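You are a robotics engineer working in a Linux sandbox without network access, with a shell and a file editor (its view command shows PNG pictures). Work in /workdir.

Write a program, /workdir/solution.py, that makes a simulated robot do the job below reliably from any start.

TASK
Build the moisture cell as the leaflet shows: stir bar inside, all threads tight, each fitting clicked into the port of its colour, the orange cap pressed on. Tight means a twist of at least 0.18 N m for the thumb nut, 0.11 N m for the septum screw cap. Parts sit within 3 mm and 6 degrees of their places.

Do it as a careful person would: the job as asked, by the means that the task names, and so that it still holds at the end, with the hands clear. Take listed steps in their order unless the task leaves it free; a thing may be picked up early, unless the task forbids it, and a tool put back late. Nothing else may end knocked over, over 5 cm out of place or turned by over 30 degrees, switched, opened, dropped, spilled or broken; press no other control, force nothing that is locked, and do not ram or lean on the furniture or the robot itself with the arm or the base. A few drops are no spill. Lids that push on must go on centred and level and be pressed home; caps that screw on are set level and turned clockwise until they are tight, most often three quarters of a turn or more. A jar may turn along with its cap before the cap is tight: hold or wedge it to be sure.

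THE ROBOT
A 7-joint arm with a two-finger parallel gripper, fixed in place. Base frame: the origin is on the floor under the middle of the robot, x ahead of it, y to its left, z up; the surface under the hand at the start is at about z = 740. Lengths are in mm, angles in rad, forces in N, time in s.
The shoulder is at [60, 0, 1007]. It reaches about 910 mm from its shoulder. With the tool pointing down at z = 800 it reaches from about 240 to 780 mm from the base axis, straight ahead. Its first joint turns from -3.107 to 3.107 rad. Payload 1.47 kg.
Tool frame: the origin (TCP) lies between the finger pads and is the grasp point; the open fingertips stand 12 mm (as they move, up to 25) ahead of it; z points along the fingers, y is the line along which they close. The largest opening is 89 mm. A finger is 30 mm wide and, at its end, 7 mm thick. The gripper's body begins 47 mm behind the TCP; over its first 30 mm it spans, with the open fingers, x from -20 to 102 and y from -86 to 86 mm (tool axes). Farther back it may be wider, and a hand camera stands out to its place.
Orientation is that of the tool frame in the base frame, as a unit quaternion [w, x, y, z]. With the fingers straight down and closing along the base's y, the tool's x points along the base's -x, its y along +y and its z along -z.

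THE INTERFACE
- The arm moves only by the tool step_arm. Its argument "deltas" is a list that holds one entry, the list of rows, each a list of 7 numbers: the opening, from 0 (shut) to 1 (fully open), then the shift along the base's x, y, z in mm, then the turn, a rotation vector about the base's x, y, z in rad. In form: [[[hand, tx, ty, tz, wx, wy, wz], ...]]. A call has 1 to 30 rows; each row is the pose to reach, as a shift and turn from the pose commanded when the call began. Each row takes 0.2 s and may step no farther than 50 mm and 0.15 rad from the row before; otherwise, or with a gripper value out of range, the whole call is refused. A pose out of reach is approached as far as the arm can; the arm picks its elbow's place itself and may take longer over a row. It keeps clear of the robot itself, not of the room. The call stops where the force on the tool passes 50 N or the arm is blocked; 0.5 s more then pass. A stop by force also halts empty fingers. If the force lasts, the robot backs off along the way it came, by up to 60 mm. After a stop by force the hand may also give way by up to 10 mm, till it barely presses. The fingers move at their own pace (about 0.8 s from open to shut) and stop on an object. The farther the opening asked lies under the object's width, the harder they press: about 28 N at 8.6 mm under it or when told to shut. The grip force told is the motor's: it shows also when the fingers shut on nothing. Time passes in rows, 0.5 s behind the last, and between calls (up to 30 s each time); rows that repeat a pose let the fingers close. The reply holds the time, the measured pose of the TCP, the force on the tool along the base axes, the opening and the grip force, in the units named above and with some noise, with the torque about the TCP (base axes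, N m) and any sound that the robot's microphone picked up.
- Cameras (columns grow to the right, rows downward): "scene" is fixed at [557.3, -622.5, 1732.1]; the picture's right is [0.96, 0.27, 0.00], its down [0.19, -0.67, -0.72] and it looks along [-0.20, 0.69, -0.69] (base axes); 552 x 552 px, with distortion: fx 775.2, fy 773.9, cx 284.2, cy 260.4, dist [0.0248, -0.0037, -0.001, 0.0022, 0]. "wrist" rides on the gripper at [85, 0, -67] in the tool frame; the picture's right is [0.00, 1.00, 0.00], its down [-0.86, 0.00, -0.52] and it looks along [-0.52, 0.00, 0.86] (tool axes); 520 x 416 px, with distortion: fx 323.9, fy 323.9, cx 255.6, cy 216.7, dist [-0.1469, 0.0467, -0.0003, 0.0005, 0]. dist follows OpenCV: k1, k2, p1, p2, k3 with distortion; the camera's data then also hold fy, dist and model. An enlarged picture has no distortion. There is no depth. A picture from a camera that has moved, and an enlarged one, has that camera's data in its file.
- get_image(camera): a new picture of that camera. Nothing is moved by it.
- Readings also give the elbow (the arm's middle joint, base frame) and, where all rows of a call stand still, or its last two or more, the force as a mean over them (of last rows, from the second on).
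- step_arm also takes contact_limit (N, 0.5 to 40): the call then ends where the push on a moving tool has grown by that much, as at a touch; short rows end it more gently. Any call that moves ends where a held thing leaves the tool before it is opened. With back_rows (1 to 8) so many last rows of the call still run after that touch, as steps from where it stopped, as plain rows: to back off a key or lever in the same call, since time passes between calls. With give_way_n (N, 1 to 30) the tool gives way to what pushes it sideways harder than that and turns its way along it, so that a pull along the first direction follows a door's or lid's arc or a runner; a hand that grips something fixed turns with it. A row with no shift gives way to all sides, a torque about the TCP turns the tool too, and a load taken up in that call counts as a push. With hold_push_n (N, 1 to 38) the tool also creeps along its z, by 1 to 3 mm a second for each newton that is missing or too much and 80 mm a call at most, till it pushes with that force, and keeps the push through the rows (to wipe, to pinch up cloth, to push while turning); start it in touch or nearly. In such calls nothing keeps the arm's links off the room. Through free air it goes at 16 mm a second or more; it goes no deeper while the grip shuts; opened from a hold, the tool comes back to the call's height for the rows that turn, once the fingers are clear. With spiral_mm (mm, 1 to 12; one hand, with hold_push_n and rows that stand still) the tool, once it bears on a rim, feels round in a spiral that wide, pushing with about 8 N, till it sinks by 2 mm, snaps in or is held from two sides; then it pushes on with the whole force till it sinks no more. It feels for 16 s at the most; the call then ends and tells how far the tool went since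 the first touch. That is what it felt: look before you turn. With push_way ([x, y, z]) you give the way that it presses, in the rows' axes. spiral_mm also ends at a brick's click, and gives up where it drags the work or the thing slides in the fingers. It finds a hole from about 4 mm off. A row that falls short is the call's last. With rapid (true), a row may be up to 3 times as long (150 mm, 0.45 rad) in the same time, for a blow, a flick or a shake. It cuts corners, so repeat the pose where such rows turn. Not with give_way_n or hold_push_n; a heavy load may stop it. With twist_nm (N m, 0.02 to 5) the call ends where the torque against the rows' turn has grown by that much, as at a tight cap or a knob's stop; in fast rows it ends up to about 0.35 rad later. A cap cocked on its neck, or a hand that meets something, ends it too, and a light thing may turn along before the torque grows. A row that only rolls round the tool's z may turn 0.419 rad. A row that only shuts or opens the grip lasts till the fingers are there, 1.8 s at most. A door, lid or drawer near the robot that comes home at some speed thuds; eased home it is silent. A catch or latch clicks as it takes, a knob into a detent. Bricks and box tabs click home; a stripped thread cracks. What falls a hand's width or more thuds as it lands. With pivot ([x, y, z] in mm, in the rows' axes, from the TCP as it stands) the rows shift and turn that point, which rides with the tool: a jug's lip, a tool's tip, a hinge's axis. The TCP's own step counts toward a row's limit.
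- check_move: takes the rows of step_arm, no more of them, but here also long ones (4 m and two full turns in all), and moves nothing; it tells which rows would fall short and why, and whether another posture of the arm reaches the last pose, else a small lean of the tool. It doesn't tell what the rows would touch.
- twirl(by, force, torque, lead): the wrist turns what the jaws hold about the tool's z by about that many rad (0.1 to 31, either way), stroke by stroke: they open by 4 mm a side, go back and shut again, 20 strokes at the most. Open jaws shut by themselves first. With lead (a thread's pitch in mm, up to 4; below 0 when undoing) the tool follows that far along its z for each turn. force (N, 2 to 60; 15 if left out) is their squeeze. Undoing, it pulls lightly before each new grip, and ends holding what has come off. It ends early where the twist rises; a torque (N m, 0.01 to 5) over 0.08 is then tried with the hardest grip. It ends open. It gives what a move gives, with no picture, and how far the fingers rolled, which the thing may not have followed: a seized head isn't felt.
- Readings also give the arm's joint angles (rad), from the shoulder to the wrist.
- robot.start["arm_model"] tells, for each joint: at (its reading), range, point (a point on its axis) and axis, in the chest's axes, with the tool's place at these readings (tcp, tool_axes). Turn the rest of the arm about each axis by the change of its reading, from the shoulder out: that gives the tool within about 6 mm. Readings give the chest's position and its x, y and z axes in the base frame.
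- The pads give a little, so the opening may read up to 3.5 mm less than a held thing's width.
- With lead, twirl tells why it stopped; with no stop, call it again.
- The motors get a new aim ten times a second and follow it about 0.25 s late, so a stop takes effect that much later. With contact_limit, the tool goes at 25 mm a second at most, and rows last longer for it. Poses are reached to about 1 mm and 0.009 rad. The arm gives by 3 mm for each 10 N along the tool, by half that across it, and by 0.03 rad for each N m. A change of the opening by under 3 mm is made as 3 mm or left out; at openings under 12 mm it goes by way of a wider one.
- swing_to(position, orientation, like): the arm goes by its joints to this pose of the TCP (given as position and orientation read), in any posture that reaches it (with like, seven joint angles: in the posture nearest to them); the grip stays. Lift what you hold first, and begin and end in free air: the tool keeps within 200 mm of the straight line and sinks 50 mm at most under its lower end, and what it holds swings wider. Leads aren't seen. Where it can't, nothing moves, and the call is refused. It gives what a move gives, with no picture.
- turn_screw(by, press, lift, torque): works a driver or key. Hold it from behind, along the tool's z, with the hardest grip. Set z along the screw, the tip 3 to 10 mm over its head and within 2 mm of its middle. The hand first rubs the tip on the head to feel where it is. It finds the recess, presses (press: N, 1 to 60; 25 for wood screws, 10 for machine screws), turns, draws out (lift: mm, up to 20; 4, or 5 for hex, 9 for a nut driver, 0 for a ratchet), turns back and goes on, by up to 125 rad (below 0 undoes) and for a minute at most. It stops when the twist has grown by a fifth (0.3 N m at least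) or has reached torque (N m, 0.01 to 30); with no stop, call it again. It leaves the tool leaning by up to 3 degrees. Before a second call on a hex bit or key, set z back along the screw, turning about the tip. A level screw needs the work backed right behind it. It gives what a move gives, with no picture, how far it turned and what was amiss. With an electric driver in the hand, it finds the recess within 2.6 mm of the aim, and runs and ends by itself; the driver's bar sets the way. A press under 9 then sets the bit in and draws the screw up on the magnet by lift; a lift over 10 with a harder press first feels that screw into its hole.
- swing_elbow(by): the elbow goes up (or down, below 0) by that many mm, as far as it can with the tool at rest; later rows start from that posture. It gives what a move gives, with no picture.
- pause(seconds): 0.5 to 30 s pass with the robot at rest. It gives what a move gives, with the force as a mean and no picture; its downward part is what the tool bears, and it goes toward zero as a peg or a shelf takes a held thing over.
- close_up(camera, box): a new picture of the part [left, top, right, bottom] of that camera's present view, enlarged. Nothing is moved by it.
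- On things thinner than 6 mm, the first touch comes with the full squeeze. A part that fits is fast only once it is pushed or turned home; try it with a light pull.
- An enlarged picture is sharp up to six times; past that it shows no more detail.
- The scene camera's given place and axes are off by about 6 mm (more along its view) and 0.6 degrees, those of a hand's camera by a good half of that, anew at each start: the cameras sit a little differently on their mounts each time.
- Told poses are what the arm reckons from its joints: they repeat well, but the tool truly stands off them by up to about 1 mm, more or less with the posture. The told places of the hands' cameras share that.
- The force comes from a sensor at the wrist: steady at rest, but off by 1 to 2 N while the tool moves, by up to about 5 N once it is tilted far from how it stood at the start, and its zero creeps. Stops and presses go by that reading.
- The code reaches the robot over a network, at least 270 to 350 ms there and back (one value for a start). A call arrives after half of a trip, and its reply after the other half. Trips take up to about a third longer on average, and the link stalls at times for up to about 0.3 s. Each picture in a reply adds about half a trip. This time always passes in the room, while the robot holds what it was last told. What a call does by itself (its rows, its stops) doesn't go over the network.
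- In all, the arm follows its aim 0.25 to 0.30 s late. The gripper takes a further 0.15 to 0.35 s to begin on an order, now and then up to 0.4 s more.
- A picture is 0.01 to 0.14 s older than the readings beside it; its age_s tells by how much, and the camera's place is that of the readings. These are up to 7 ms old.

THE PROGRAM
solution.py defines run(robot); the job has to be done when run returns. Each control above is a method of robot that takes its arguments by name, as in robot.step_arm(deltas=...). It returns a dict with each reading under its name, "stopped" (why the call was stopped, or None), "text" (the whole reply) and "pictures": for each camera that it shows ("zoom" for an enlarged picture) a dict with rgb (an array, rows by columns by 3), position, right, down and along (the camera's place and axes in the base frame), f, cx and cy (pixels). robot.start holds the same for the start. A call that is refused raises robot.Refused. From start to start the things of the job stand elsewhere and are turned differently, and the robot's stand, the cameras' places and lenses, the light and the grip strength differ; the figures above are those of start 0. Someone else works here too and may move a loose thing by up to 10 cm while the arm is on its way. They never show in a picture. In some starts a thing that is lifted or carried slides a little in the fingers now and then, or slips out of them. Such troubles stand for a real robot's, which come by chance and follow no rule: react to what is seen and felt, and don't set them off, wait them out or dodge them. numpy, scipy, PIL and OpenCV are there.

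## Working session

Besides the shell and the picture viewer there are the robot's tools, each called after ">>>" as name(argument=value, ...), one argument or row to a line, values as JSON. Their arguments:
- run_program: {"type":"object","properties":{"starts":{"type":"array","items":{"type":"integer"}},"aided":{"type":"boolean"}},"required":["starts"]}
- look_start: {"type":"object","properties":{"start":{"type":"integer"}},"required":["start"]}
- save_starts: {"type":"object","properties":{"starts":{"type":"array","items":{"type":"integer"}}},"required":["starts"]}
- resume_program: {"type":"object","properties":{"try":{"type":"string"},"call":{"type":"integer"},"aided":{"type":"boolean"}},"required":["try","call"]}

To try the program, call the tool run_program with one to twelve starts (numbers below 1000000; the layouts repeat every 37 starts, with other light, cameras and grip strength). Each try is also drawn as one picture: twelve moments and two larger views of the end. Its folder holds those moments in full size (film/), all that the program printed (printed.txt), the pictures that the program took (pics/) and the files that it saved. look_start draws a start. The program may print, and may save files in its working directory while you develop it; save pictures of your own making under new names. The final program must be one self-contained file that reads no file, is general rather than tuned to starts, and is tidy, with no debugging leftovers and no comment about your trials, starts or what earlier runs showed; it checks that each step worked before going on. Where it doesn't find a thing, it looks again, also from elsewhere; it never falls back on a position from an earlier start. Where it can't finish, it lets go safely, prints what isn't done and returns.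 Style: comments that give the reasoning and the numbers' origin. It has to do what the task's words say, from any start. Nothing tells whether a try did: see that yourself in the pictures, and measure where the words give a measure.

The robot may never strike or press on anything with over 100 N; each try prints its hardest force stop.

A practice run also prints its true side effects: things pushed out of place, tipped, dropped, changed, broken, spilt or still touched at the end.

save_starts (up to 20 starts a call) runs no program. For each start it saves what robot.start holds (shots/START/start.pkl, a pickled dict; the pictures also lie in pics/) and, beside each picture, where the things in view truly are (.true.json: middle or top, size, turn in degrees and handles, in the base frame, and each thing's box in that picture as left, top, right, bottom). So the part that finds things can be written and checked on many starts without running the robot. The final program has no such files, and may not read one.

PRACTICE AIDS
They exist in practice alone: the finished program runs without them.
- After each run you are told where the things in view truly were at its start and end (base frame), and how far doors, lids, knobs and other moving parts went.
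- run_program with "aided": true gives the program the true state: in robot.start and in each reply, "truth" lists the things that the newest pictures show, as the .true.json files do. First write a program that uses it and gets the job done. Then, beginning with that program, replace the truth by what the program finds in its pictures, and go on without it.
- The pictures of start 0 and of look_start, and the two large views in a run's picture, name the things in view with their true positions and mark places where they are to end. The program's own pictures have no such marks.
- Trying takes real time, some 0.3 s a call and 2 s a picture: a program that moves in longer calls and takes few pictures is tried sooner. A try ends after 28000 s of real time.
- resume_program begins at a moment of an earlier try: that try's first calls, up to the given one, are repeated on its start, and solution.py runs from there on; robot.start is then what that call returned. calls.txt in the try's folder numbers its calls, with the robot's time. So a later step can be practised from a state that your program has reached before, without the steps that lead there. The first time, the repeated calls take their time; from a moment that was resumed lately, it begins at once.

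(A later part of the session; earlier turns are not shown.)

```bash
cd /workdir; cat src/85_hands.py
```

```text
# ---------------------------------------------------------------- handling

class Hands:
    """Takes parts up, brings them to their places, and presses and screws them home."""

    def __init__(self, eyes):
        self.eyes, self.pilot, self.arm, self.bench = eyes, eyes.pilot, eyes.arm, eyes.bench
        self.hold, self.origin = None, None  # how the carried part is held, and the approach that took it
        self.plain = False  # whether the carried part showed plainly in the fingers when it was taken
        self.doubted = set()  # the parts that were once let go again because they looked wrong in the fingers

    @property
    def load(self):
        """The pose of the carried part."""
        return self.arm.pose * self.pilot.seat

    @property
    def holding(self):
        """The pads give by up to 3.5 mm; empty fingers go on to the opening asked, 8 mm or more under the width."""
        return self.arm.width > self.hold.width - 4.5

    def check_hold(self):
        if not self.holding:
            raise Trouble(f'the {self.pilot.carried.kind.name} slipped out of the fingers')

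    def feel_down(self, distance, limit=4.0, stride=5.0):
        """Sinks till it has gone so far or the push has grown by the limit; gives how much was left to go."""
        end = self.arm.pose.p[2] - distance
        self.arm.shift(-UP * distance, stride=stride, contact_limit=limit)
        return self.arm.pose.p[2] - end

    def push(self, force, point, home):
        """Pushes down through a point, harder and harder, till it clicks, the tool has sunk to the height
        `home` or the force is reached; then takes the load off. Side forces would jam a plug, so each step
        also undoes those that it feels."""
        arm = self.arm
        for _ in range(16):
            if arm.clicked or arm.pose.p[2] < home or arm.wrench[2] > force - 1.5:
                break
            arm.bear(min(max(arm.wrench[2], 0) + 6, force), point)
        note('pushed', arm.pose.p[2] - home, arm.wrench, arm.clicked)
        arm.bear(0, point)

    def feel_round(self):
        """Finds an opening on whose rim the carried part has caught."""
        self.arm.rows(np.zeros((2, 6)), hold_push_n=8, spiral_mm=3, push_way=[0, 0, -1])
        self.arm.bear(0, self.load.p)

    def take(self, thing, hold, taking):
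        """Grasps a part after a close look at it. If it has moved, records that and tells so with False."""
        arm, pilot = self.arm, self.pilot
        thing.pose = taking.pose
        pilot.set_jaws(taking.opening)
        tool, points = thing.pose * hold.tool, thing.pose(husk(thing.kind))
        above = tool.shifted(UP * pilot.headroom(tool, 10))
        lookouts = [above.shifted(-tool.axis * back) for back in (30, 15, 0)]
        postures, awkward = arm.linkage.inverse(lookouts, taking.posture)
        k = next((k for k in (0, 1) if awkward[k] < np.inf and pilot.gap(lookouts[k], postures[k]) > 8), 2)
        hidden_from_lookout = self.eyes.covered(lookouts[k], points, (thing,)) > 0.4
        if hidden_from_lookout:
            next(self.eyes.stations(points, 215, (thing,), 0.1), None)
        else:
            pilot.travel(lookouts[k], taking.posture)
        pose = self.eyes.inspect(thing)
        if pose is None:
            self.eyes.find_again(thing)
            return False
        moved = np.linalg.norm(pose(husk(thing.kind)) - points, axis=1).max()
        thing.pose, tool, site = pose, pose * hold.tool, source(pilot, thing, pose, taking.tight)
        if moved > 4 or (moved > 1.2 and np.isinf(site.tightness([tool], taking.opening)[0])):
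            return False
        if hidden_from_lookout:
            pilot.travel(lookouts[k], taking.posture)
        self.origin = Approach(pose, taking.posture, taking.opening)
        self.close_on(thing, hold, tool, above.p[2] - tool.p[2])
        # The part can have been moved since the close look, and yet have come between the fingers.
        _, share = self.eyes.in_hand(self.eyes.close_up(self.load(husk(thing.kind)), 12, ()))
        self.plain = share > 0.45 and thing.kind is not BAR
        if share < 0.35 and thing not in self.doubted:
            self.doubted.add(thing)
            self.let_go(taking.opening, pose)
            return False
        return True

    def close_on(self, thing, hold, tool, height):
        """Comes down from a height to a tool pose, and shuts the fingers on the part there."""
        arm, tip = self.arm, UP * tips_ahead(hold.width)
        arm.move(tool.shifted(UP * height))
        arm.settle(tool.shifted(UP * height), tip, 0.7)
        left = self.feel_down(arm.pose.p[2] - tool.p[2])
        if left > 2.5:
            raise self.missed(thing, tool, 'met something on their way to')
        arm.settle(tool.shifted(UP * max(left, 0)), tip, 0.7)
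        arm.grip(max(hold.width - 10, 0) if hold.width > 22 else 0)
        if not -4.5 < arm.width - hold.width < 2:
            arm.grip(self.origin.opening)
            raise self.missed(thing, tool, 'did not close on')
        # Shutting has drawn the part into the middle between the pads.
        seat = arm.pose.inverse() * thing.pose
        anchor = hold.tool(tip)
        self.pilot.carried, self.pilot.seat, self.hold = thing, seat.shifted(-EY * seat(anchor)[1]), hold
        thing.pose = None

    def missed(self, thing, tool, how):
        """The trouble of a grasp that failed. The part may lie otherwise than recorded, so it is studied afresh."""
        self.pilot.blocked.append(tool)
        self.eyes.lost[thing] = thing.middle
        return Trouble(f'the fingers {how} the {thing.kind.name}')

    def carry(self, placing, height, host=None):
        """Carries the part to a height over the pose that an approach gives, and looks how it sits in the
        fingers. Gives that pose as the same picture has it, so that the camera's errors cancel."""
        pilot, kind = self.pilot, self.pilot.carried.kind
        tool = (placing.pose * pilot.seat.inverse()).shifted(UP * height)
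        pilot.travel(tool, placing.posture)
        self.check_hold()
        view = self.eyes.close_up(np.vstack([self.load(husk(kind)), placing.pose(husk(kind))]), 15, (host,))
        seat, share = self.eyes.in_hand(view)
        if share < 0.55:
            seat, share = self.eyes.in_hand(view, thorough=True)
        if share > 0.45:
            # A swing of under 0.025 rad is within the fit's scatter.
            swung = norm(rotvec_of(seat.R @ pilot.seat.R.T)) > 0.025 or kind is LID
            pilot.seat = seat if swung else pilot.seat.shifted(seat(kind.middle) - pilot.seat(kind.middle))
            if kind is RING:
                # Levelling a ring whose far side has tipped would lean the inner fingertip onto the glass's rim.
                pads = UP * (tips_ahead(self.hold.width) - 4)
                pilot.seat = pilot.seat.turned(shortest_turn(pilot.seat.axis, pilot.seat.axis * [1, 0, 1]), pads)
        elif share < 0.3 and self.plain and pilot.carried not in self.doubted:
            self.doubted.add(pilot.carried)
            if kind.height > 4 * kind.radius:  # a squat part can go back to its place however it hangs
                self.lay_aside()
            raise Trouble(f'the {kind.name} has swung round in the fingers')
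        if host is None or kind is LID:  # the lid hides the studs
            return placing.pose
        view.screens.append((kind.solids, self.load))
        return placing.pose.shifted(self.eyes.sight(host, view))

    def aim(self, goal, height, point=(0, 0, 0)):
        """Brings a point of the carried part exactly over its goal; tells whether nothing was in the way."""
        tool = goal.shifted(UP * height) * self.pilot.seat.inverse()
        if self.arm.move(tool, 5, contact_limit=7):
            return False
        self.arm.settle(tool, self.pilot.seat(point), 0.3)
        self.arm.tare()
        return True

    def left(self, goal):
        """How far the carried part still stands over its goal."""
        self.check_hold()
        return self.load.p[2] - goal.p[2]

    def let_go(self, opening, pose):
        """Opens the fingers on a part that then rests in a pose, and rises clear of it."""
        arm, pilot, thing = self.arm, self.pilot, self.pilot.carried
        arm.grip(opening)
        if thing.kind is RING and leans(pose):
            # It topples onto the inner finger, which has to be drawn out of it.
            arm.shift(-arm.pose.axis * 80, stride=5, contact_limit=6)
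        for left in reversed(range(3)):
            pilot.carried, thing.pose = None, pose
            arm.shift(UP * 12, stride=2.5)  # rubber rides up with a pad at a quick start
            self.rise()
            if thing.kind is not RING or not self.clinging(thing):
                return
            if left:
                self.peel_off(pose)
        arm.grip(0)
        raise Trouble(f'the {thing.kind.name} clings to a finger')

    def clinging(self, thing):
        """Whether a part that was let go has come up with one of the pads; then it counts as carried again."""
        pilot, seat, aside = self.pilot, self.pilot.seat, (self.arm.width - self.hold.width) / 2
        view = self.eyes.close_up(self.load(husk(thing.kind)), 15, (thing,))
        for side in (1, -1, 0):
            pilot.carried, pilot.seat = thing, seat.shifted(EY * side * aside)
            pilot.seat, share = self.eyes.in_hand(view)
            if share > 0.5:
                thing.pose = None
                return True
        pilot.carried = None
        return False

    def peel_off(self, pose):
        """Lays a clinging part down in a pose and leans the hand, which draws the pad's corners off it in turn."""
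        arm = self.arm
        self.aim(upright(pose.p, self.load.yaw), 12)
        self.feel_down(12, stride=2.5)
        # The pad's lower corner, 14 mm from its middle, stays at its height.
        leaning = [arm.pose.turned(turn(arm.pose.R[:, 1] * lean), arm.pose(UP * tips_ahead(arm.width))).shifted(UP * 5)
                   for lean in (0.4, -0.4)]
        self.pilot.carried = None
        arm.move(max(leaning, key=lambda tool: self.pilot.gap(tool.shifted(UP * 10))), 1.5, contact_limit=4)

    def rise(self):
        self.pilot.rise(max(30, self.pilot.headroom(self.arm.pose, 24)))

    def set_down(self, placing):
        """Sets the carried part on the bench, or back into the stand that it came from."""
        points = placing.pose(husk(self.pilot.carried.kind))
        entry = next((lift for lift in range(0, 80, 4) if self.bench.room(points + UP * lift, 0) > 0), 0)
        self.carry(placing, entry + 25)
        self.aim(placing.pose, entry + 6)
        self.feel_down(entry + 9, stride=2.5)
        self.let_go(placing.opening, placing.pose)

    def lay_aside(self):
        """Lowers a part that hangs in the fingers in some unknown way till it touches the open bench, and lets go."""
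        arm, thing = self.arm, self.pilot.carried
        reach, tips = 2 * thing.kind.size, tips_ahead(self.hold.width)
        spots = free_spots(self.pilot, self.eyes.finder, thing, arm.pose.p)
        if self.pilot.go_to_any([tool_down(spot + UP * (tips + reach), arm.pose.yaw + spin)
                                 for spot in spots for spin in SPINS[::6]]):
            self.feel_down(arm.pose.p[2] - tips - self.bench.level - 2, stride=2.5)
            self.eyes.lost[thing] = arm.pose.p
            arm.grip(self.origin.opening)
            self.pilot.carried = None
            arm.shift(UP * (reach + 30), stride=10)

    def shove(self, thing, tool, posture, shift):
        """Slides a part over the bench with the shut fingers, which come down behind it at a tool pose."""
        arm = self.arm
        self.pilot.set_jaws(0)
        above = tool.shifted(UP * self.pilot.headroom(tool, 10))
        self.pilot.travel(above, posture)
        arm.settle(above, UP * tips_ahead(0), 0.7)
        self.pilot.blocked.append(tool)  # should the part stay where it is, the next try is another one
        if self.feel_down(arm.pose.p[2] - tool.p[2]) < 2.5:
            start = arm.pose.p
            arm.shift(shift + unit(shift) * 4, stride=5, contact_limit=6)
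            arm.shift(-unit(shift) * 3)
            self.eyes.lost[thing], thing.pose = thing.middle + arm.pose.p - start, None
        self.rise()

    def press(self, thing, pose):
        """Presses a part home from above with the shut fingertips: harder than the pads' friction would allow."""
        arm, kind = self.arm, thing.kind
        site = Site(self.pilot, kind, pose, (thing,), (0,))
        tips = UP * (kind.height + tips_ahead(0))
        holds = [Hold(tool_down(tips + EX * aside, 0), 0, 0) for aside in (0, 4, -4, 7, -7)]
        hold, coming = next(((hold, coming) for hold in holds if (coming := site.approach(hold)).pose), (None, None))
        if hold is None:
            raise Trouble(f'there is no room to press on the {kind.name}')
        self.pilot.set_jaws(0)
        above = (coming.pose * hold.tool).shifted(UP * 16)
        self.pilot.travel(above, coming.posture)
        arm.settle(above, UP * tips_ahead(0), 0.7)
        arm.tare()
        self.feel_down(19, stride=2.5)
        # The stiffest push fits take 45 N, and the robot stops itself at 50.
        self.push(45, pose(UP * kind.height), above.p[2] - 19)
        self.rise()

    def twirl(self, angle, lead, torque):
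        """Turns a threaded part clockwise; gives how far, and whether the twist rose to the torque."""
        reply = self.arm.call('twirl', by=angle, force=15, torque=torque, lead=lead)
        self.arm.opening = self.arm.width + 0.3
        return abs(reply['fingers rolled']), 'torque asked' in (reply['stopped'] or '')
```

```bash
cd /workdir; cat src/90_build.py
```

```text
# ---------------------------------------------------------------- the leaflet's steps

class Step:
    """A part, its seat in the frame of the thing that takes it, and how far it travels inside that thing.

    rim: the height over its seat at which the close fit begins, if that is less than the entry.
    thread: pitch in mm and the twist to ask for in N m. snaps: it clicks home under a push."""

    def __init__(self, thing, host, seat, entry, rim=None, thread=None, snaps=False):
        self.thing, self.host, self.seat, self.entry, self.rim = thing, host, seat, entry, rim or entry
        self.thread, self.snaps = thread, snaps
        self.inserted = False  # the part stands at or over its seat, with the hand off it
        self.fast = False  # it has been heard to click, or felt to be tight
        self.pressed_again = False
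        self.secures = None  # the step before, if its part lies loose till this one is done

    @property
    def goal(self):
        return self.host.pose * self.seat


def leaflet_steps(bench):
    base, part = bench.base, bench.part
    glass, lid, tube = part(GLASS), part(LID), part(TUBE)
    nuts = [thing for thing in bench.parts if thing.kind is NUT]

    def plug(kind, colour):
        length = kind.grip[1]
        return Step(part(kind), lid, Pose(PORTS[colour] + UP * (PORT_TOP - length)), length, PLUG_LENGTH, snaps=True)

    # The twists are 1.4 times those that count as tight, to allow for the sensor and the pads' give.
    return [Step(glass, base, Pose(UP * (BASE_TOP - BASE_SINK)), 10.5),
            # The fingers reach no deeper into the glass than to 26 mm over its foot.
            Step(part(BAR), glass, Pose([-BAR.middle[2], 0, 26], turn(EY * math.pi / 2)), 50),
            Step(part(RING), glass, Pose(UP * (GLASS.height - 9)), 9),
            Step(lid, base, Pose(UP * (STUD_SHOULDER - BASE_SINK)), 19.5),
            *(Step(nut, base, Pose(stud + UP * (STUD_SHOULDER + LID_TOP - BASE_SINK)), 9.5, thread=(1.0, 0.25))
              for nut, stud in zip(nuts, STUDS)),
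            Step(part(SEPTUM), lid, Pose(UP * (NECK_TOP - 8)), 8),
            Step(part(SCREW_CAP), lid, Pose(UP * (NECK_TOP - 9)), 18, 9.5, (2.0, 0.16)),
            plug(TUBE, 'orange'),
            Step(part(SIEVE), tube, Pose(UP * 20), 45.5),
            Step(part(CAP), tube, Pose(UP * 57), 20, 9, snaps=True),
            plug(DOSER, 'blue'), plug(ELECTRODE, 'black'), plug(STOPPER, 'yellow'), plug(DRAIN, 'green')]


class Build:
    """Goes through the steps, checks each, and mends what goes wrong."""

    def __init__(self, robot):
        self.arm = Arm(robot)
        self.bench = Bench(self.arm.linkage.shoulder)
        self.pilot = Pilot(self.arm, self.bench)
        self.eyes = Eyes(self.pilot)
        self.hands = Hands(self.eyes)
        self.to_do = leaflet_steps(self.bench)
        for before, step in itertools.pairwise(self.to_do):
            step.secures = None if before.thread or before.snaps else before
        self.seen = set()  # the steps whose parts were seen in place since anything last went amiss

    def build(self):
        self.persist(self.eyes.get_bearings, 3)
        while self.to_do:
            step = self.to_do[0]
            if step.thing.kind in (GLASS, LID):
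                self.clear_site()
            self.persist(lambda: self.carry_out(step), 9)
            self.to_do.pop(0)
            note('DONE', step.thing.kind.name)

    def persist(self, action, attempts):
        """Tries an action till it goes through, each time with an empty hand."""
        for left in reversed(range(attempts)):
            try:
                self.empty_hand()
                return action()
            except Exception as trouble:  # not only Trouble: a fit to a useless picture may also break down
                if not left:
                    raise
                print(f'Trying again: {trouble}.')
                self.seen.clear()
                note('TROUBLE', trouble)

    def empty_hand(self):
        """Puts a part that is still held back where it came from, or notes where it was lost."""
        hands, thing = self.hands, self.pilot.carried
        if thing:
            self.arm.grip(self.arm.opening)
            if hands.holding:
                hands.set_down(hands.origin)
            else:
                pose, self.pilot.carried = hands.load, None
                self.eyes.lost[thing] = pose(thing.kind.middle)

    def clear_site(self):
        """Moves away the parts that the hand could no longer get at when their turn comes."""
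        bench, poses, hemmed_in = self.bench, {step.thing: step.thing.pose for step in self.to_do}, []
        for step in self.to_do:
            thing = step.thing
            if (thing.pose and step is not self.to_do[0] and thing.kind.rests[0] != 'racked' and thing.kind.radius < 20
                    and BASE.hull.distance(bench.base.pose.local(thing.middle)) < 110
                    and not any(ways_out(self.pilot, thing, rest) for rest in parking_rests(thing))):
                hemmed_in.append(thing)
            thing.pose = step.goal
        for thing, pose in poses.items():
            thing.pose = pose
        for thing in hemmed_in:
            # What can't be moved now is tried again in its turn.
            with contextlib.suppress(Trouble):
                self.persist(lambda: self.park(thing), 2)

    def park(self, thing, step=None, make_room=True):
        """Moves a part to the open bench; if it can't be got at, its nearest neighbour goes first."""
        note('park', thing.kind.name)
        self.seen.clear()
        for _ in range(6):
            self.eyes.make_sure_of(thing)
            if move := self.best_parking(thing, step):
                if self.hands.take(thing, move.hold, move.taking):
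                    self.hands.set_down(move.placing)
                    thing.pose = self.bench.dropped(thing.kind, thing.pose)
                    if thing.kind is RING and leans(thing.pose):  # it has toppled from there
                        self.eyes.lost[thing], thing.pose = thing.middle, None
                    return
            elif push := shoving(self.pilot, self.eyes.finder, thing):
                note('drag', push[0].p, push[0].axis, push[2])
                self.hands.shove(thing, *push)
            elif make_room and (neighbours := self.neighbours(thing)):
                self.park(neighbours[0], make_room=False)
            else:
                break
        raise Trouble(f'the fingers can not get at the {thing.kind.name}')

    def best_parking(self, thing, step):
        """A move to the open bench; with a step given, one after which the part is easy to take for that step."""
        costs = {}
        for move in itertools.islice(parkings(self.pilot, self.eyes.finder, thing), 12 if step else 1):
            onward = step and self.way_in(step, self.bench.dropped(thing.kind, move.placing.pose))
            costs[move] = onward.hold.cost + onward.taking.cost + onward.placing.cost if onward else math.inf
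            if onward and onward.taking.cost < 0.8:
                break
        return min(costs, key=costs.get, default=None)

    def neighbours(self, thing):
        """The parts still to be built in that lie within 80 mm of one, the nearest first."""
        points = thing.pose(husk(thing.kind))
        gaps = {step.thing: step.thing.kind.hull.distance(step.thing.pose.local(points)).min() for step in self.to_do
                if step.thing is not thing and step.thing.pose and not step.inserted}
        return sorted((other for other in gaps if gaps[other] < 80), key=gaps.get)

    def way_in(self, step, pose, last_resort=False):
        """The best move that takes a step's part from a pose straight to its place, or None."""
        # The fingers go inside the glass, with the bar and with the ring.
        hosts = (step.host,) if step.host.kind is GLASS else ()
        end = destination(self.pilot, step.thing, step.goal, hosts, last_resort)
        return best_move(holds_for(step.thing.kind, pose, step.goal), source(self.pilot, step.thing, pose), end,
                         16 if last_resort else 12)

    def fetch(self, step):
        """Takes a part in a hold with which it can be built in, by way of the open bench if need be.
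        Gives the approach to its place."""
        thing, parked = step.thing, False
        for _ in range(5):
            self.eyes.make_sure_of(thing)
            if step.secures and step.secures not in self.seen and norm((thing.pose.p - step.goal.p)[:2]) > 30:
                self.carry_out(step.secures)
            move = self.way_in(step, thing.pose) or (self.way_in(step, thing.pose, True) if parked else None)
            note('plan', thing.kind.name, move and (move[0].cost, move[1].cost, move[2].cost, move[0].tool.axis, move[0].tool(UP * tips_ahead(move[0].width))))
            if move is None:
                self.park(thing, step)
                parked = True
            elif self.hands.take(thing, move.hold, move.taking):
                return move.placing
        raise Trouble(f'the {thing.kind.name} could not be taken')

    def carry_out(self, step):
        thing = step.thing
        if step.secures and not step.secures.inserted:
            self.carry_out(step.secures)
        # A part that slipped out over its place may have fallen into it.
        if thing in self.eyes.lost and norm((self.eyes.lost[thing] - step.goal(thing.kind.middle))[:2]) < 30:
            self.look_at(step)
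        if not step.inserted:
            self.insert(step)
        if step.thread and not step.fast:
            self.tighten(step)
        if step.snaps and not step.fast:
            self.arm.clicked = False
            self.hands.press(thing, step.goal)
            step.fast = self.arm.clicked
        height = self.look_at(step)
        if height is None:
            raise Trouble(f'the {thing.kind.name} is not at its place')
        if height > 2.5 or (step.snaps and not step.fast):
            # A push fit is pressed once more before it is taken out and put in afresh.
            step.inserted, step.fast = step.snaps and not step.pressed_again, False
            step.pressed_again = step.inserted
            raise Trouble(f'the {thing.kind.name} is not home and stands {height:.0f} mm over its seat')
        self.seen.add(step)

    def look_at(self, step):
        """Looks for a part at its place and records what is seen; gives its height over its seat, or None."""
        thing, goal, eyes = step.thing, step.goal, self.eyes
        thing.pose, heights = goal, []
        if thing.kind is BAR:
            thing.pose = eyes.bar_in_glass(step.host)
            heights = [0.0] if thing.pose else []
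        else:
            # Bad news is believed only when further looks bear it out.
            for _ in eyes.stations_round(thing, goal):
                if pose := eyes.on_cell(thing, goal, step.host):
                    heights.append(pose.p[2] - goal.p[2])
                    if heights[-1] < 2:
                        break
            if heights and min(heights) > 2.5:
                thing.pose = goal.shifted(UP * min(heights))
        step.inserted = bool(heights)
        if heights:
            eyes.lost.pop(thing, None)
        else:
            thing.pose, step.fast = None, False
            eyes.lost.setdefault(thing, goal(thing.kind.middle))
        return min(heights, default=None)

    def insert(self, step):
        """Brings a part to its place and takes it as far home as the hold allows."""
        hands, kind = self.hands, step.thing.kind
        placing = self.fetch(step)
        self.arm.clicked = step.fast = False
        for _ in range(3):
            goal = hands.carry(placing, step.entry + 15, step.host)
            if self.lower(step, goal):
                break
        else:
            self.pilot.blocked.append(placing.pose * hands.hold.tool)
            raise Trouble(f'the {kind.name} does not go in')
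        if step.thread:
            self.start_thread(step, goal)
        else:
            step.fast = step.snaps and self.arm.clicked
            step.inserted = True
            hands.let_go(placing.opening, step.goal)

    def lower(self, step, goal):
        """Lowers the carried part into its place; tells whether it went in. If not, it is lifted out again."""
        arm, hands = self.arm, self.hands
        if not hands.aim(goal, step.entry + 3):
            return False
        if step.thing.kind is BAR:
            return hands.feel_down(hands.left(goal)) < 15
        if step.entry > step.rim + 20 and hands.feel_down(step.entry - step.rim) < 3:
            # A thin tail goes in first, with room to spare; it is the plug that needs the aim.
            hands.aim(goal, step.rim + 3, UP * (step.entry - step.rim))
        # Threads and the ramps of clicks begin well over the seat, but past the rim; from there the ring drops home.
        past_rim = step.rim - 1.3
        enough = past_rim if step.thread else past_rim - 2 if step.snaps or step.thing.kind is RING else 2.0
        for second_try in (False, True):
            if second_try:
                hands.feel_round()
                note('spiral', hands.left(goal), arm.wrench, arm.clicked)
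            hands.feel_down(hands.left(goal) + 2, stride=2.5 if step.rim < 30 else 3.5)
            left = hands.left(goal)
            note('touch', left, arm.wrench)
            if left < past_rim and not step.thread and (step.snaps or left > 1):
                # The pads' friction bears 26 N; if the tool sinks past the seat, the part slides in them.
                hands.push(26 if step.snaps else 8, goal.p, arm.pose.p[2] - left + (-2.5 if step.snaps else 1))
            if hands.left(goal) < enough:
                return True
        # A part that sticks is in after all; pulling harder would lift what it sticks in.
        left = hands.left(goal)
        return left < step.entry and bool(arm.shift(UP * (step.entry + 3 - left), stride=5, contact_limit=6))

    def start_thread(self, step, goal):
        """Gives a nut or cap its first turn with the grip that brought it, so that it can't tip on its thread."""
        left, (pitch, torque) = self.hands.left(goal), step.thread
        step.thing.pose, self.pilot.carried, step.inserted = goal, None, True
        rolled, _ = self.hands.twirl(2 * math.pi, pitch, torque)
        self.run_down(step, goal, left - rolled * pitch / (2 * math.pi))

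    def run_down(self, step, goal, left):
        """Turns a threaded part that stands between the open fingers, `left` mm over its seat, till it is tight."""
        arm, kind, (pitch, torque) = self.arm, step.thing.kind, step.thread
        for _ in range(5):
            # The part may have slid in the fingers on its way, so each round begins with the pads well down on it.
            tips = kind.grip[1] + 1.5 + max(left, 0)
            arm.settle(Pose(goal(UP * (tips + tips_ahead(kind.grip[0]))), arm.pose.R), within=0.6)
            rolled, step.fast = self.hands.twirl(20, pitch, torque)
            left -= rolled * pitch / (2 * math.pi)
            note('twirled', left, step.fast)
            if step.fast:
                break
        self.hands.rise()
        if not step.fast:
            raise Trouble(f'the {kind.name} did not get tight')

    def tighten(self, step):
        """Comes back to a threaded part that stands on its thread."""
        kind, goal = step.thing.kind, step.goal
        left = self.look_at(step)
        if left is None:
            raise Trouble(f'the {kind.name} is not at its place')
        hold = holds_for(kind, goal, goal)[0]
        coming = destination(self.pilot, step.thing, goal).approach(hold)
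        if coming.pose is None:
            raise Trouble(f'there is no room to turn the {kind.name}')
        self.pilot.set_jaws(coming.opening)
        above = (coming.pose * hold.tool).shifted(UP * (max(left, 0) + 25))
        self.pilot.travel(above, coming.posture)
        if self.hands.feel_down(25) > 2.5:
            raise Trouble(f'the fingers met something on their way to the {kind.name}')
        self.run_down(step, goal, left)

    def withdraw(self):
        """Leaves the hand empty, open and well above the bench."""
        for _ in range(2):
            with contextlib.suppress(Trouble):
                self.empty_hand()
        with contextlib.suppress(Trouble):
            self.arm.shift(UP * self.pilot.headroom(self.arm.pose, 39))
            if not self.pilot.carried:
                self.pilot.set_jaws(FULL_OPEN)


def run(robot):
    build = Build(robot)
    try:
        build.build()
        print('The moisture cell is built.')
    except Exception as trouble:  # whatever it was, the hand has to end empty and clear
        print(f'Stopped: {trouble}. Not done: ' + ', '.join(step.thing.kind.name for step in build.to_do) + '.')
    build.withdraw()
```

>>> run_program(
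  starts=[363,364,365,366,367,368,369,370,371,372],
)

```text
start 363: the program ran to its end; ended at 1206 s after 459 calls; force stops 1, the hardest at 50 N; side effects: none; picture: runs/049_start363/film.png
truly, at the start (base frame, mm): glass cell middle [56.0, 543.0, 776.0], turned 115.0 degrees; cell stir bar middle [82.0, 429.0, 744.0], turned -45.0 degrees; seal ring middle [339.0, 566.0, 746.0], turned -34.0 degrees; cell lid middle [314.0, 214.0, 754.0], turned -37.0 degrees; septum middle [239.0, 335.0, 748.0], turned 102.0 degrees; sieve cartridge middle [617.0, 30.0, 769.0], turned 145.0 degrees; thumb nut middle [482.0, 461.0, 748.0], turned 89.0 degrees; thumb nut middle [-7.0, 473.0, 748.0], turned 173.0 degrees; septum screw cap middle [302.0, 478.0, 750.0], turned 48.0 degrees; platinum electrode middle [578.0, 201.0, 798.0], turned -35.0 degrees; dosing tip middle [659.0, 143.0, 795.0], turned -35.0 degrees; drain tube middle [618.0, 172.0, 795.0], turned -35.0 degrees; port stopper middle [592.0, 332.0, 748.0], turned -8.0 degrees; drying tube middle [541.0, 334.0, 750.0], turned -51.0 degrees; drying tube cap middle [476.0, 26.0, 753.0], turned 40.0 degrees; moisture cell leaflet middle [611.0, 563.0, 873.0], turned -40.0 degrees
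truly, at the end (base frame, mm): glass cell middle [409.0, 338.0, 811.0], turned 75.0 degrees; seal ring middle [409.0, 339.0, 844.0], turned -65.0 degrees; cell lid middle [409.0, 339.0, 864.0], turned -45.0 degrees; septum middle [409.0, 339.0, 879.0], turned 15.0 degrees; thumb nut middle [378.0, 397.0, 868.0], turned 95.0 degrees; thumb nut middle [468.0, 307.0, 868.0], turned 113.0 degrees; septum screw cap middle [409.0, 339.0, 880.0], turned 63.0 degrees; platinum electrode middle [396.0, 364.0, 862.0], turned 142.0 degrees; dosing tip middle [433.0, 326.0, 859.0], turned -39.0 degrees; drain tube middle [381.0, 335.0, 859.0], turned -131.0 degrees; port stopper middle [404.0, 311.0, 877.0], turned -104.0 degrees; drying tube middle [428.0, 359.0, 885.0], turned -5.0 degrees; drying tube cap middle [428.0, 359.0, 922.0], turned 97.0 degrees; septum stand middle [165.0, 462.0, 747.0], turned -45.0 degrees; sieve stand middle [419.0, 80.0, 753.0], turned -45.0 degrees; moisture cell leaflet middle [611.0, 563.0, 873.0], turned -40.0 degrees
The moisture cell is built.

start 364: the program ran to its end; ended at 1239 s after 501 calls; force stops 0; side effects: none; picture: runs/049_start364/film.png
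truly, at the start (base frame, mm): glass cell middle [330.0, 592.0, 776.0], turned 117.0 degrees; cell stir bar middle [201.0, 389.0, 744.0], turned 153.0 degrees; seal ring middle [183.0, 695.0, 746.0], turned -8.0 degrees; cell lid middle [256.0, 288.0, 754.0], turned 40.0 degrees; septum middle [152.0, 572.0, 748.0], turned 131.0 degrees; sieve cartridge middle [512.0, 419.0, 769.0], turned -178.0 degrees; thumb nut middle [295.0, 180.0, 748.0], turned 57.0 degrees; thumb nut middle [-4.0, 592.0, 748.0], turned 172.0 degrees; septum screw cap middle [225.0, 454.0, 750.0], turned -112.0 degrees; platinum electrode middle [593.0, 291.0, 798.0], turned -33.0 degrees; dosing tip middle [677.0, 236.0, 795.0], turned -33.0 degrees; drain tube middle [635.0, 263.0, 795.0], turned -33.0 degrees; port stopper middle [503.0, -19.0, 748.0], turned 53.0 degrees; drying tube middle [428.0, 222.0, 750.0], turned -99.0 degrees; drying tube cap middle [651.0, 93.0, 753.0], turned -178.0 degrees; sieve stand middle [384.0, 115.0, 753.0], turned -45.0 degrees
truly, at the end (base frame, mm): glass cell middle [374.0, 374.0, 811.0], turned 49.0 degrees; cell stir bar middle [380.0, 369.0, 783.0], turned -136.0 degrees; seal ring middle [374.0, 374.0, 844.0], turned -39.0 degrees; cell lid middle [373.0, 374.0, 864.0], turned -45.0 degrees; thumb nut middle [433.0, 342.0, 868.0], turned -165.0 degrees; thumb nut middle [342.0, 433.0, 868.0], turned -22.0 degrees; septum screw cap middle [373.0, 374.0, 880.0], turned -38.0 degrees; platinum electrode middle [360.0, 399.0, 862.0], turned 120.0 degrees; dosing tip middle [398.0, 361.0, 859.0], turned -57.0 degrees; drain tube middle [345.0, 369.0, 859.0], turned -145.0 degrees; port stopper middle [369.0, 346.0, 877.0], turned -75.0 degrees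; drying tube middle [393.0, 394.0, 885.0], turned -56.0 degrees; drying tube cap middle [393.0, 394.0, 922.0], turned 143.0 degrees; septum stand middle [129.0, 497.0, 747.0], turned -45.0 degrees; sieve stand middle [384.0, 115.0, 753.0], turned -45.0 degrees; moisture cell leaflet middle [662.0, 484.0, 873.0], turned -46.0 degrees
Trying again: the arm stopped on its way (the held thing left the tool; the commanded pose is now the measured one).
The moisture cell is built.

start 365: the program ran to its end; ended at 1310 s after 521 calls; force stops 0; side effects: none; picture: runs/049_start365/film.png
truly, at the start (base frame, mm): glass cell middle [415.0, 687.0, 776.0], turned 159.0 degrees; cell stir bar middle [276.0, 659.0, 744.0], turned -113.0 degrees; seal ring middle [207.0, 785.0, 746.0], turned 115.0 degrees; cell lid middle [304.0, 356.0, 754.0], turned 143.0 degrees; septum middle [65.0, 609.0, 748.0], turned 4.0 degrees; sieve cartridge middle [525.0, 60.0, 769.0], turned -67.0 degrees; thumb nut middle [334.0, 587.0, 748.0], turned -61.0 degrees; thumb nut middle [317.0, 509.0, 748.0], turned 7.0 degrees; septum screw cap middle [101.0, 527.0, 750.0], turned -106.0 degrees; platinum electrode middle [615.0, 333.0, 798.0], turned -50.0 degrees; dosing tip middle [679.0, 256.0, 795.0], turned -50.0 degrees; drain tube middle [647.0, 294.0, 795.0], turned -50.0 degrees; port stopper middle [425.0, 254.0, 748.0], turned -100.0 degrees; drying tube middle [684.0, 387.0, 750.0], turned 88.0 degrees; drying tube cap middle [782.0, 280.0, 753.0], turned 124.0 degrees; septum stand middle [200.0, 568.0, 747.0], turned -45.0 degrees
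truly, at the end (base frame, mm): glass cell middle [444.0, 444.0, 811.0], turned 28.0 degrees; cell lid middle [444.0, 444.0, 864.0], turned -45.0 degrees; septum middle [444.0, 444.0, 879.0], turned -60.0 degrees; thumb nut middle [503.0, 413.0, 868.0], turned -103.0 degrees; thumb nut middle [413.0, 503.0, 868.0], turned 166.0 degrees; septum screw cap middle [444.0, 444.0, 880.0], turned -143.0 degrees; platinum electrode middle [431.0, 469.0, 862.0], turned -149.0 degrees; dosing tip middle [469.0, 431.0, 859.0], turned 51.0 degrees; drain tube middle [416.0, 439.0, 859.0], turned -59.0 degrees; port stopper middle [440.0, 416.0, 877.0], turned -105.0 degrees; drying tube middle [464.0, 464.0, 885.0], turned -30.0 degrees; drying tube cap middle [464.0, 464.0, 922.0], turned 124.0 degrees; electrode holder stand middle [646.0, 293.0, 772.0], turned -51.0 degrees; sieve stand middle [455.0, 186.0, 753.0], turned -45.0 degrees; septum stand middle [200.0, 568.0, 747.0], turned -45.0 degrees; moisture cell leaflet middle [717.0, 579.0, 873.0], turned -40.0 degrees
Trying again: the arm stopped on its way (the held thing left the tool; the commanded pose is now the measured one).
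The moisture cell is built.

start 366: the program ran to its end; ended at 1281 s after 468 calls; force stops 0; side effects: none; picture: runs/049_start366/film.png
truly, at the start (base frame, mm): glass cell middle [343.0, 542.0, 776.0], turned 43.0 degrees; cell stir bar middle [118.0, 489.0, 744.0], turned -69.0 degrees; seal ring middle [316.0, 760.0, 746.0], turned -30.0 degrees; cell lid middle [315.0, 324.0, 754.0], turned -40.0 degrees; septum middle [396.0, 184.0, 748.0], turned -144.0 degrees; sieve cartridge middle [608.0, 307.0, 769.0], turned -141.0 degrees; thumb nut middle [285.0, 627.0, 748.0], turned 68.0 degrees; thumb nut middle [103.0, 624.0, 748.0], turned 7.0 degrees; septum screw cap middle [428.0, 606.0, 750.0], turned -34.0 degrees; platinum electrode middle [665.0, 376.0, 798.0], turned -47.0 degrees; dosing tip middle [732.0, 302.0, 795.0], turned -47.0 degrees; drain tube middle [699.0, 339.0, 795.0], turned -47.0 degrees; port stopper middle [657.0, 60.0, 748.0], turned -62.0 degrees; drying tube middle [514.0, 295.0, 750.0], turned 31.0 degrees; drying tube cap middle [465.0, 241.0, 753.0], turned -136.0 degrees; septum stand middle [235.0, 532.0, 747.0], turned -45.0 degrees
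truly, at the end (base frame, mm): glass cell middle [480.0, 409.0, 811.0], turned -42.0 degrees; seal ring middle [480.0, 409.0, 844.0], turned -42.0 degrees; cell lid middle [479.0, 408.0, 864.0], turned -45.0 degrees; septum middle [479.0, 409.0, 879.0], turned -104.0 degrees; thumb nut middle [448.0, 468.0, 868.0], turned -33.0 degrees; thumb nut middle [539.0, 378.0, 868.0], turned -122.0 degrees; septum screw cap middle [479.0, 408.0, 880.0], turned -68.0 degrees; platinum electrode middle [466.0, 433.0, 862.0], turned -112.0 degrees; dosing tip middle [504.0, 396.0, 859.0], turned 49.0 degrees; drain tube middle [451.0, 404.0, 859.0], turned -33.0 degrees; port stopper middle [475.0, 381.0, 877.0], turned -75.0 degrees; drying tube middle [499.0, 428.0, 885.0], turned -135.0 degrees; drying tube cap middle [499.0, 428.0, 922.0], turned -173.0 degrees; septum stand middle [235.0, 532.0, 747.0], turned -45.0 degrees; electrode holder stand middle [698.0, 339.0, 772.0], turned -47.0 degrees; sieve stand middle [490.0, 151.0, 753.0], turned -45.0 degrees
The moisture cell is built.

start 367: the program ran to its end; ended at 1124 s after 414 calls; force stops 0; side effects: none; picture: runs/049_start367/film.png
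truly, at the start (base frame, mm): glass cell middle [328.0, 559.0, 776.0], turned -161.0 degrees; cell stir bar middle [425.0, 533.0, 744.0], turned 113.0 degrees; seal ring middle [143.0, 739.0, 746.0], turned 40.0 degrees; cell lid middle [393.0, 224.0, 754.0], turned -130.0 degrees; septum middle [172.0, 418.0, 748.0], turned -104.0 degrees; sieve cartridge middle [665.0, 179.0, 769.0], turned 157.0 degrees; thumb nut middle [281.0, 433.0, 748.0], turned -71.0 degrees; thumb nut middle [43.0, 477.0, 748.0], turned -7.0 degrees; septum screw cap middle [177.0, 641.0, 750.0], turned 104.0 degrees; platinum electrode middle [615.0, 333.0, 798.0], turned -38.0 degrees; dosing tip middle [693.0, 270.0, 795.0], turned -38.0 degrees; drain tube middle [654.0, 301.0, 795.0], turned -38.0 degrees; port stopper middle [558.0, 253.0, 748.0], turned -135.0 degrees; drying tube middle [509.0, 1.0, 750.0], turned -65.0 degrees; drying tube cap middle [630.0, 20.0, 753.0], turned -43.0 degrees; sieve stand middle [455.0, 115.0, 753.0], turned -45.0 degrees
truly, at the end (base frame, mm): glass cell middle [444.0, 374.0, 811.0], turned 76.0 degrees; cell lid middle [444.0, 373.0, 864.0], turned -45.0 degrees; thumb nut middle [413.0, 433.0, 868.0], turned -69.0 degrees; thumb nut middle [503.0, 342.0, 868.0], turned -60.0 degrees; septum screw cap middle [444.0, 373.0, 880.0], turned 101.0 degrees; platinum electrode middle [431.0, 398.0, 862.0], turned 147.0 degrees; dosing tip middle [469.0, 360.0, 859.0], turned -144.0 degrees; drain tube middle [416.0, 369.0, 859.0], turned -122.0 degrees; port stopper middle [440.0, 345.0, 877.0], turned -75.0 degrees; drying tube middle [464.0, 393.0, 885.0], turned 139.0 degrees; drying tube cap middle [464.0, 393.0, 922.0], turned 36.0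 degrees; electrode holder stand middle [654.0, 301.0, 772.0], turned -38.0 degrees; septum stand middle [200.0, 497.0, 747.0], turned -45.0 degrees; sieve stand middle [455.0, 115.0, 753.0], turned -45.0 degrees; moisture cell leaflet middle [712.0, 540.0, 873.0], turned -45.0 degrees; stopper stand middle [585.0, 133.0, 754.0], turned -45.0 degrees
The moisture cell is built.

start 368: the program ran to its end; ended at 1180 s after 475 calls; force stops 0; side effects: none; picture: runs/049_start368/film.png
truly, at the start (base frame, mm): glass cell middle [399.0, 583.0, 776.0], turned -13.0 degrees; cell stir bar middle [116.0, 637.0, 744.0], turned -139.0 degrees; seal ring middle [258.0, 643.0, 746.0], turned -46.0 degrees; cell lid middle [347.0, 378.0, 754.0], turned -48.0 degrees; septum middle [170.0, 684.0, 748.0], turned 133.0 degrees; sieve cartridge middle [443.0, 274.0, 769.0], turned 107.0 degrees; thumb nut middle [528.0, 275.0, 748.0], turned -29.0 degrees; thumb nut middle [286.0, 767.0, 748.0], turned 79.0 degrees; septum screw cap middle [349.0, 502.0, 750.0], turned -38.0 degrees; platinum electrode middle [643.0, 298.0, 798.0], turned -37.0 degrees; dosing tip middle [723.0, 238.0, 795.0], turned -37.0 degrees; drain tube middle [683.0, 268.0, 795.0], turned -37.0 degrees; port stopper middle [527.0, 490.0, 748.0], turned 32.0 degrees; drying tube middle [811.0, 208.0, 750.0], turned 57.0 degrees; drying tube cap middle [546.0, 89.0, 753.0], turned -77.0 degrees; sieve stand middle [490.0, 151.0, 753.0], turned -45.0 degrees
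truly, at the end (base frame, mm): glass cell middle [479.0, 409.0, 811.0], turned 50.0 degrees; seal ring middle [479.0, 409.0, 844.0], turned 3.0 degrees; cell lid middle [479.0, 409.0, 864.0], turned -45.0 degrees; thumb nut middle [539.0, 378.0, 868.0], turned -114.0 degrees; thumb nut middle [448.0, 468.0, 868.0], turned -98.0 degrees; septum screw cap middle [479.0, 409.0, 880.0], turned 59.0 degrees; platinum electrode middle [467.0, 433.0, 862.0], turned -105.0 degrees; dosing tip middle [504.0, 396.0, 859.0], turned 30.0 degrees; drain tube middle [452.0, 404.0, 859.0], turned 15.0 degrees; port stopper middle [475.0, 381.0, 877.0], turned -116.0 degrees; drying tube middle [499.0, 428.0, 885.0], turned -135.0 degrees; drying tube cap middle [499.0, 428.0, 922.0], turned -36.0 degrees; moisture cell leaflet middle [633.0, 640.0, 873.0], turned -35.0 degrees; electrode holder stand middle [683.0, 268.0, 772.0], turned -37.0 degrees; sieve stand middle [490.0, 151.0, 753.0], turned -45.0 degrees; septum stand middle [235.0, 532.0, 747.0], turned -45.0 degrees
The moisture cell is built.

start 369: the program ran to its end; ended at 1189 s after 436 calls; force stops 0; side effects: none; picture: runs/049_start369/film.png
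truly, at the start (base frame, mm): glass cell middle [383.0, 493.0, 776.0], turned -60.0 degrees; cell stir bar middle [236.0, 362.0, 744.0], turned -119.0 degrees; seal ring middle [278.0, 611.0, 746.0], turned -107.0 degrees; cell lid middle [303.0, 306.0, 754.0], turned -128.0 degrees; septum middle [120.0, 491.0, 748.0], turned -91.0 degrees; sieve cartridge middle [708.0, 1.0, 769.0], turned 106.0 degrees; thumb nut middle [571.0, 439.0, 748.0], turned -6.0 degrees; thumb nut middle [393.0, 253.0, 748.0], turned 19.0 degrees; septum screw cap middle [135.0, 427.0, 750.0], turned 84.0 degrees; platinum electrode middle [665.0, 174.0, 798.0], turned -40.0 degrees; dosing tip middle [741.0, 110.0, 795.0], turned -40.0 degrees; drain tube middle [703.0, 142.0, 795.0], turned -40.0 degrees; port stopper middle [446.0, 47.0, 748.0], turned -65.0 degrees; drying tube middle [749.0, 223.0, 750.0], turned -146.0 degrees; drying tube cap middle [601.0, 223.0, 753.0], turned -54.0 degrees; septum stand middle [235.0, 462.0, 747.0], turned -45.0 degrees
truly, at the end (base frame, mm): glass cell middle [480.0, 339.0, 811.0], turned -61.0 degrees; cell lid middle [479.0, 339.0, 864.0], turned -45.0 degrees; thumb nut middle [448.0, 397.0, 868.0], turned -34.0 degrees; thumb nut middle [539.0, 307.0, 868.0], turned 121.0 degrees; septum screw cap middle [479.0, 339.0, 880.0], turned 34.0 degrees; platinum electrode middle [467.0, 364.0, 862.0], turned 4.0 degrees; dosing tip middle [504.0, 326.0, 859.0], turned -52.0 degrees; drain tube middle [452.0, 334.0, 859.0], turned 103.0 degrees; port stopper middle [475.0, 311.0, 878.0], turned -90.0 degrees; drying tube middle [499.0, 358.0, 885.0], turned 149.0 degrees; drying tube cap middle [499.0, 358.0, 922.0], turned -65.0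 degrees; septum stand middle [235.0, 462.0, 747.0], turned -45.0 degrees; sieve stand middle [490.0, 80.0, 753.0], turned -45.0 degrees; moisture cell leaflet middle [705.0, 554.0, 873.0], turned -50.0 degrees; stopper stand middle [621.0, 98.0, 754.0], turned -45.0 degrees; electrode holder stand middle [703.0, 141.0, 772.0], turned -40.0 degrees
The moisture cell is built.

start 370: the program ran to its end; ended at 1283 s after 496 calls; force stops 0; side effects: none; picture: runs/049_start370/film.png
truly, at the start (base frame, mm): glass cell middle [275.0, 526.0, 776.0], turned 127.0 degrees; cell stir bar middle [179.0, 551.0, 744.0], turned -128.0 degrees; seal ring middle [132.0, 706.0, 746.0], turned -159.0 degrees; cell lid middle [218.0, 284.0, 754.0], turned -63.0 degrees; septum middle [116.0, 377.0, 748.0], turned -105.0 degrees; sieve cartridge middle [505.0, 352.0, 769.0], turned -48.0 degrees; thumb nut middle [340.0, 176.0, 748.0], turned 20.0 degrees; thumb nut middle [244.0, 425.0, 748.0], turned -157.0 degrees; septum screw cap middle [36.0, 594.0, 750.0], turned 139.0 degrees; platinum electrode middle [589.0, 323.0, 798.0], turned -58.0 degrees; dosing tip middle [642.0, 238.0, 795.0], turned -58.0 degrees; drain tube middle [615.0, 280.0, 795.0], turned -58.0 degrees; port stopper middle [358.0, 251.0, 748.0], turned -73.0 degrees; drying tube middle [493.0, -2.0, 750.0], turned 42.0 degrees; drying tube cap middle [419.0, 204.0, 753.0], turned 132.0 degrees; sieve stand middle [384.0, 115.0, 753.0], turned -45.0 degrees
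truly, at the end (base frame, mm): glass cell middle [373.0, 373.0, 811.0], turned 129.0 degrees; cell lid middle [374.0, 374.0, 864.0], turned -45.0 degrees; thumb nut middle [433.0, 342.0, 868.0], turned -10.0 degrees; thumb nut middle [342.0, 433.0, 868.0], turned -156.0 degrees; septum screw cap middle [374.0, 374.0, 880.0], turned 127.0 degrees; platinum electrode middle [361.0, 399.0, 862.0], turned -3.0 degrees; dosing tip middle [399.0, 361.0, 859.0], turned 163.0 degrees; drain tube middle [346.0, 370.0, 859.0], turned 101.0 degrees; port stopper middle [370.0, 346.0, 877.0], turned 118.0 degrees; drying tube middle [394.0, 394.0, 885.0], turned -61.0 degrees; drying tube cap middle [394.0, 394.0, 922.0], turned 175.0 degrees; moisture cell leaflet middle [523.0, 618.0, 873.0], turned -49.0 degrees; septum stand middle [129.0, 497.0, 747.0], turned -45.0 degrees; sieve stand middle [384.0, 115.0, 753.0], turned -45.0 degrees; electrode holder stand middle [615.0, 280.0, 772.0], turned -58.0 degrees; stopper stand middle [515.0, 133.0, 754.0], turned -45.0 degrees
Trying again: the arm stopped on its way (the held thing left the tool; the commanded pose is now the measured one).
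Trying again: the drying tube has swung round in the fingers.
Trying again: the arm stopped on its way (the held thing left the tool; the commanded pose is now the measured one).
The moisture cell is built.

start 371: the program ran to its end; ended at 1320 s after 527 calls; force stops 0; side effects: none; picture: runs/049_start371/film.png
truly, at the start (base frame, mm): glass cell middle [471.0, 603.0, 776.0], turned 167.0 degrees; cell stir bar middle [455.0, 495.0, 744.0], turned 11.0 degrees; seal ring middle [320.0, 621.0, 746.0], turned -80.0 degrees; cell lid middle [280.0, 267.0, 754.0], turned -109.0 degrees; septum middle [433.0, 328.0, 748.0], turned -79.0 degrees; sieve cartridge middle [572.0, -91.0, 769.0], turned 142.0 degrees; thumb nut middle [534.0, 255.0, 748.0], turned 134.0 degrees; thumb nut middle [225.0, 576.0, 748.0], turned 164.0 degrees; septum screw cap middle [530.0, 381.0, 750.0], turned 108.0 degrees; platinum electrode middle [448.0, -32.0, 798.0], turned -83.0 degrees; dosing tip middle [459.0, -132.0, 795.0], turned -83.0 degrees; drain tube middle [453.0, -82.0, 795.0], turned -83.0 degrees; port stopper middle [464.0, 103.0, 749.0], turned 53.0 degrees; drying tube middle [245.0, -173.0, 750.0], turned -127.0 degrees; drying tube cap middle [545.0, -24.0, 753.0], turned 21.0 degrees; electrode holder stand middle [453.0, -82.0, 772.0], turned -83.0 degrees
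truly, at the end (base frame, mm): glass cell middle [428.0, 199.0, 811.0], turned -1.0 degrees; seal ring middle [428.0, 199.0, 844.0], turned 158.0 degrees; cell lid middle [429.0, 200.0, 864.0], turned -90.0 degrees; septum middle [428.0, 200.0, 879.0], turned -110.0 degrees; thumb nut middle [448.0, 264.0, 868.0], turned -123.0 degrees; thumb nut middle [448.0, 136.0, 868.0], turned -43.0 degrees; septum screw cap middle [429.0, 200.0, 880.0], turned -44.0 degrees; platinum electrode middle [437.0, 226.0, 862.0], turned 92.0 degrees; dosing tip middle [437.0, 173.0, 859.0], turned 169.0 degrees; drain tube middle [406.0, 216.0, 859.0], turned -31.0 degrees; port stopper middle [406.0, 183.0, 878.0], turned 128.0 degrees; drying tube middle [457.0, 200.0, 885.0], turned -46.0 degrees; drying tube cap middle [457.0, 200.0, 922.0], turned -82.0 degrees; sieve stand middle [253.0, 10.0, 753.0], turned -90.0 degrees; septum stand middle [343.0, 460.0, 747.0], turned -90.0 degrees; moisture cell leaflet middle [727.0, 235.0, 873.0], turned -99.0 degrees
The moisture cell is built.

start 372: the program ran to its end; ended at 1204 s after 453 calls; force stops 0; side effects: none; picture: runs/049_start372/film.png
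truly, at the start (base frame, mm): glass cell middle [227.0, 564.0, 776.0], turned 73.0 degrees; cell stir bar middle [132.0, 373.0, 744.0], turned -100.0 degrees; seal ring middle [187.0, 745.0, 746.0], turned -147.0 degrees; cell lid middle [270.0, 247.0, 754.0], turned -118.0 degrees; septum middle [185.0, 438.0, 748.0], turned -62.0 degrees; sieve cartridge middle [479.0, 342.0, 769.0], turned 176.0 degrees; thumb nut middle [103.0, 343.0, 748.0], turned -139.0 degrees; thumb nut middle [64.0, 648.0, 748.0], turned -77.0 degrees; septum screw cap middle [-11.0, 471.0, 750.0], turned -2.0 degrees; platinum electrode middle [599.0, 256.0, 798.0], turned -26.0 degrees; dosing tip middle [689.0, 212.0, 795.0], turned -26.0 degrees; drain tube middle [644.0, 234.0, 795.0], turned -26.0 degrees; port stopper middle [539.0, 333.0, 748.0], turned -7.0 degrees; drying tube middle [428.0, 218.0, 750.0], turned 31.0 degrees; drying tube cap middle [614.0, 94.0, 753.0], turned -107.0 degrees; sieve stand middle [384.0, 115.0, 753.0], turned -45.0 degrees
truly, at the end (base frame, mm): glass cell middle [372.0, 373.0, 811.0], turned 103.0 degrees; cell lid middle [373.0, 373.0, 864.0], turned -45.0 degrees; thumb nut middle [342.0, 433.0, 868.0], turned -167.0 degrees; thumb nut middle [433.0, 342.0, 868.0], turned -91.0 degrees; septum screw cap middle [373.0, 373.0, 880.0], turned -23.0 degrees; platinum electrode middle [360.0, 398.0, 862.0], turned -96.0 degrees; dosing tip middle [398.0, 361.0, 859.0], turned 105.0 degrees; drain tube middle [346.0, 369.0, 859.0], turned -7.0 degrees; port stopper middle [369.0, 346.0, 877.0], turned -93.0 degrees; drying tube middle [393.0, 393.0, 885.0], turned -57.0 degrees; drying tube cap middle [393.0, 393.0, 922.0], turned -24.0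 degrees; moisture cell leaflet middle [475.0, 610.0, 873.0], turned -43.0 degrees; septum stand middle [129.0, 497.0, 747.0], turned -45.0 degrees; sieve stand middle [384.0, 115.0, 753.0], turned -45.0 degrees; stopper stand middle [517.0, 171.0, 754.0], turned -49.0 degrees; electrode holder stand middle [643.0, 233.0, 772.0], turned -26.0 degrees
The moisture cell is built.
```

```bash
cd /workdir; cmp solution.py /tmp/solution_049.py && echo same; ls runs/049_start363 runs/049_start363/film | head -40; ls runs/049_start363/pics | wc -l; head -20 runs/049_start363/calls.txt | cut -c1-220; grep -n -i "twirl" runs/049_start363/calls.txt | cut -c1-300; cat dev/pc.py
```

```text
same
runs/049_start363:
calls.txt
film
film.png
pics
printed.txt
solution.py

runs/049_start363/film:
00_0s.png
01_24s.png
02_74s.png
03_108s.png
04_139s.png
05_177s.png
06_234s.png
07_345s.png
08_549s.png
09_811s.png
10_998s.png
11_1206s.png
150
1 2.5 s step_arm
2 5.5 s swing_to
3 8.4 s swing_to
4 8.7 s get_image
5 10.1 s step_arm
6 12.1 s swing_to
7 12.4 s get_image
8 13.8 s step_arm
9 16.0 s swing_to
10 16.3 s get_image
11 17.7 s step_arm
12 19.6 s swing_to
13 19.9 s get_image
14 23.6 s swing_to
15 26.6 s swing_to
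16 26.9 s close_up
17 29.2 s swing_to
18 29.5 s close_up
19 33.5 s swing_to
20 34.7 s swing_to
138:138 280.5 s twirl
139:139 345.0 s twirl
140:140 419.3 s twirl
142:142 433.0 s twirl
165:165 484.5 s twirl
166:166 549.0 s twirl
167:167 618.5 s twirl
212:212 710.2 s twirl
213:213 769.8 s twirl
# pictures of a tidy run by call number
import sys
from tools import *
def table(d):
    L=[l.split() for l in open(f'/workdir/runs/{d}/calls.txt')]
    C=[int(l[0]) for l in L if l[3] in('close_up','get_image')]
    F=[f for f in sorted(glob.glob(f'/workdir/runs/{d}/pics/*.png')) if '/000_' not in f]
    assert len(C)==len(F),(len(C),len(F))
    return dict(zip(C,F))
if __name__=='__main__':
    T=table(sys.argv[1]); ims=[]
    for n in sys.argv[2].split(','):
        im=cv2.imread(T[int(n)]); cv2.putText(im,n,(4,16),0,0.55,(0,0,255),2); ims.append(im)
    grid(ims,min(3,len(ims)),'/workdir/v/a.png')
```

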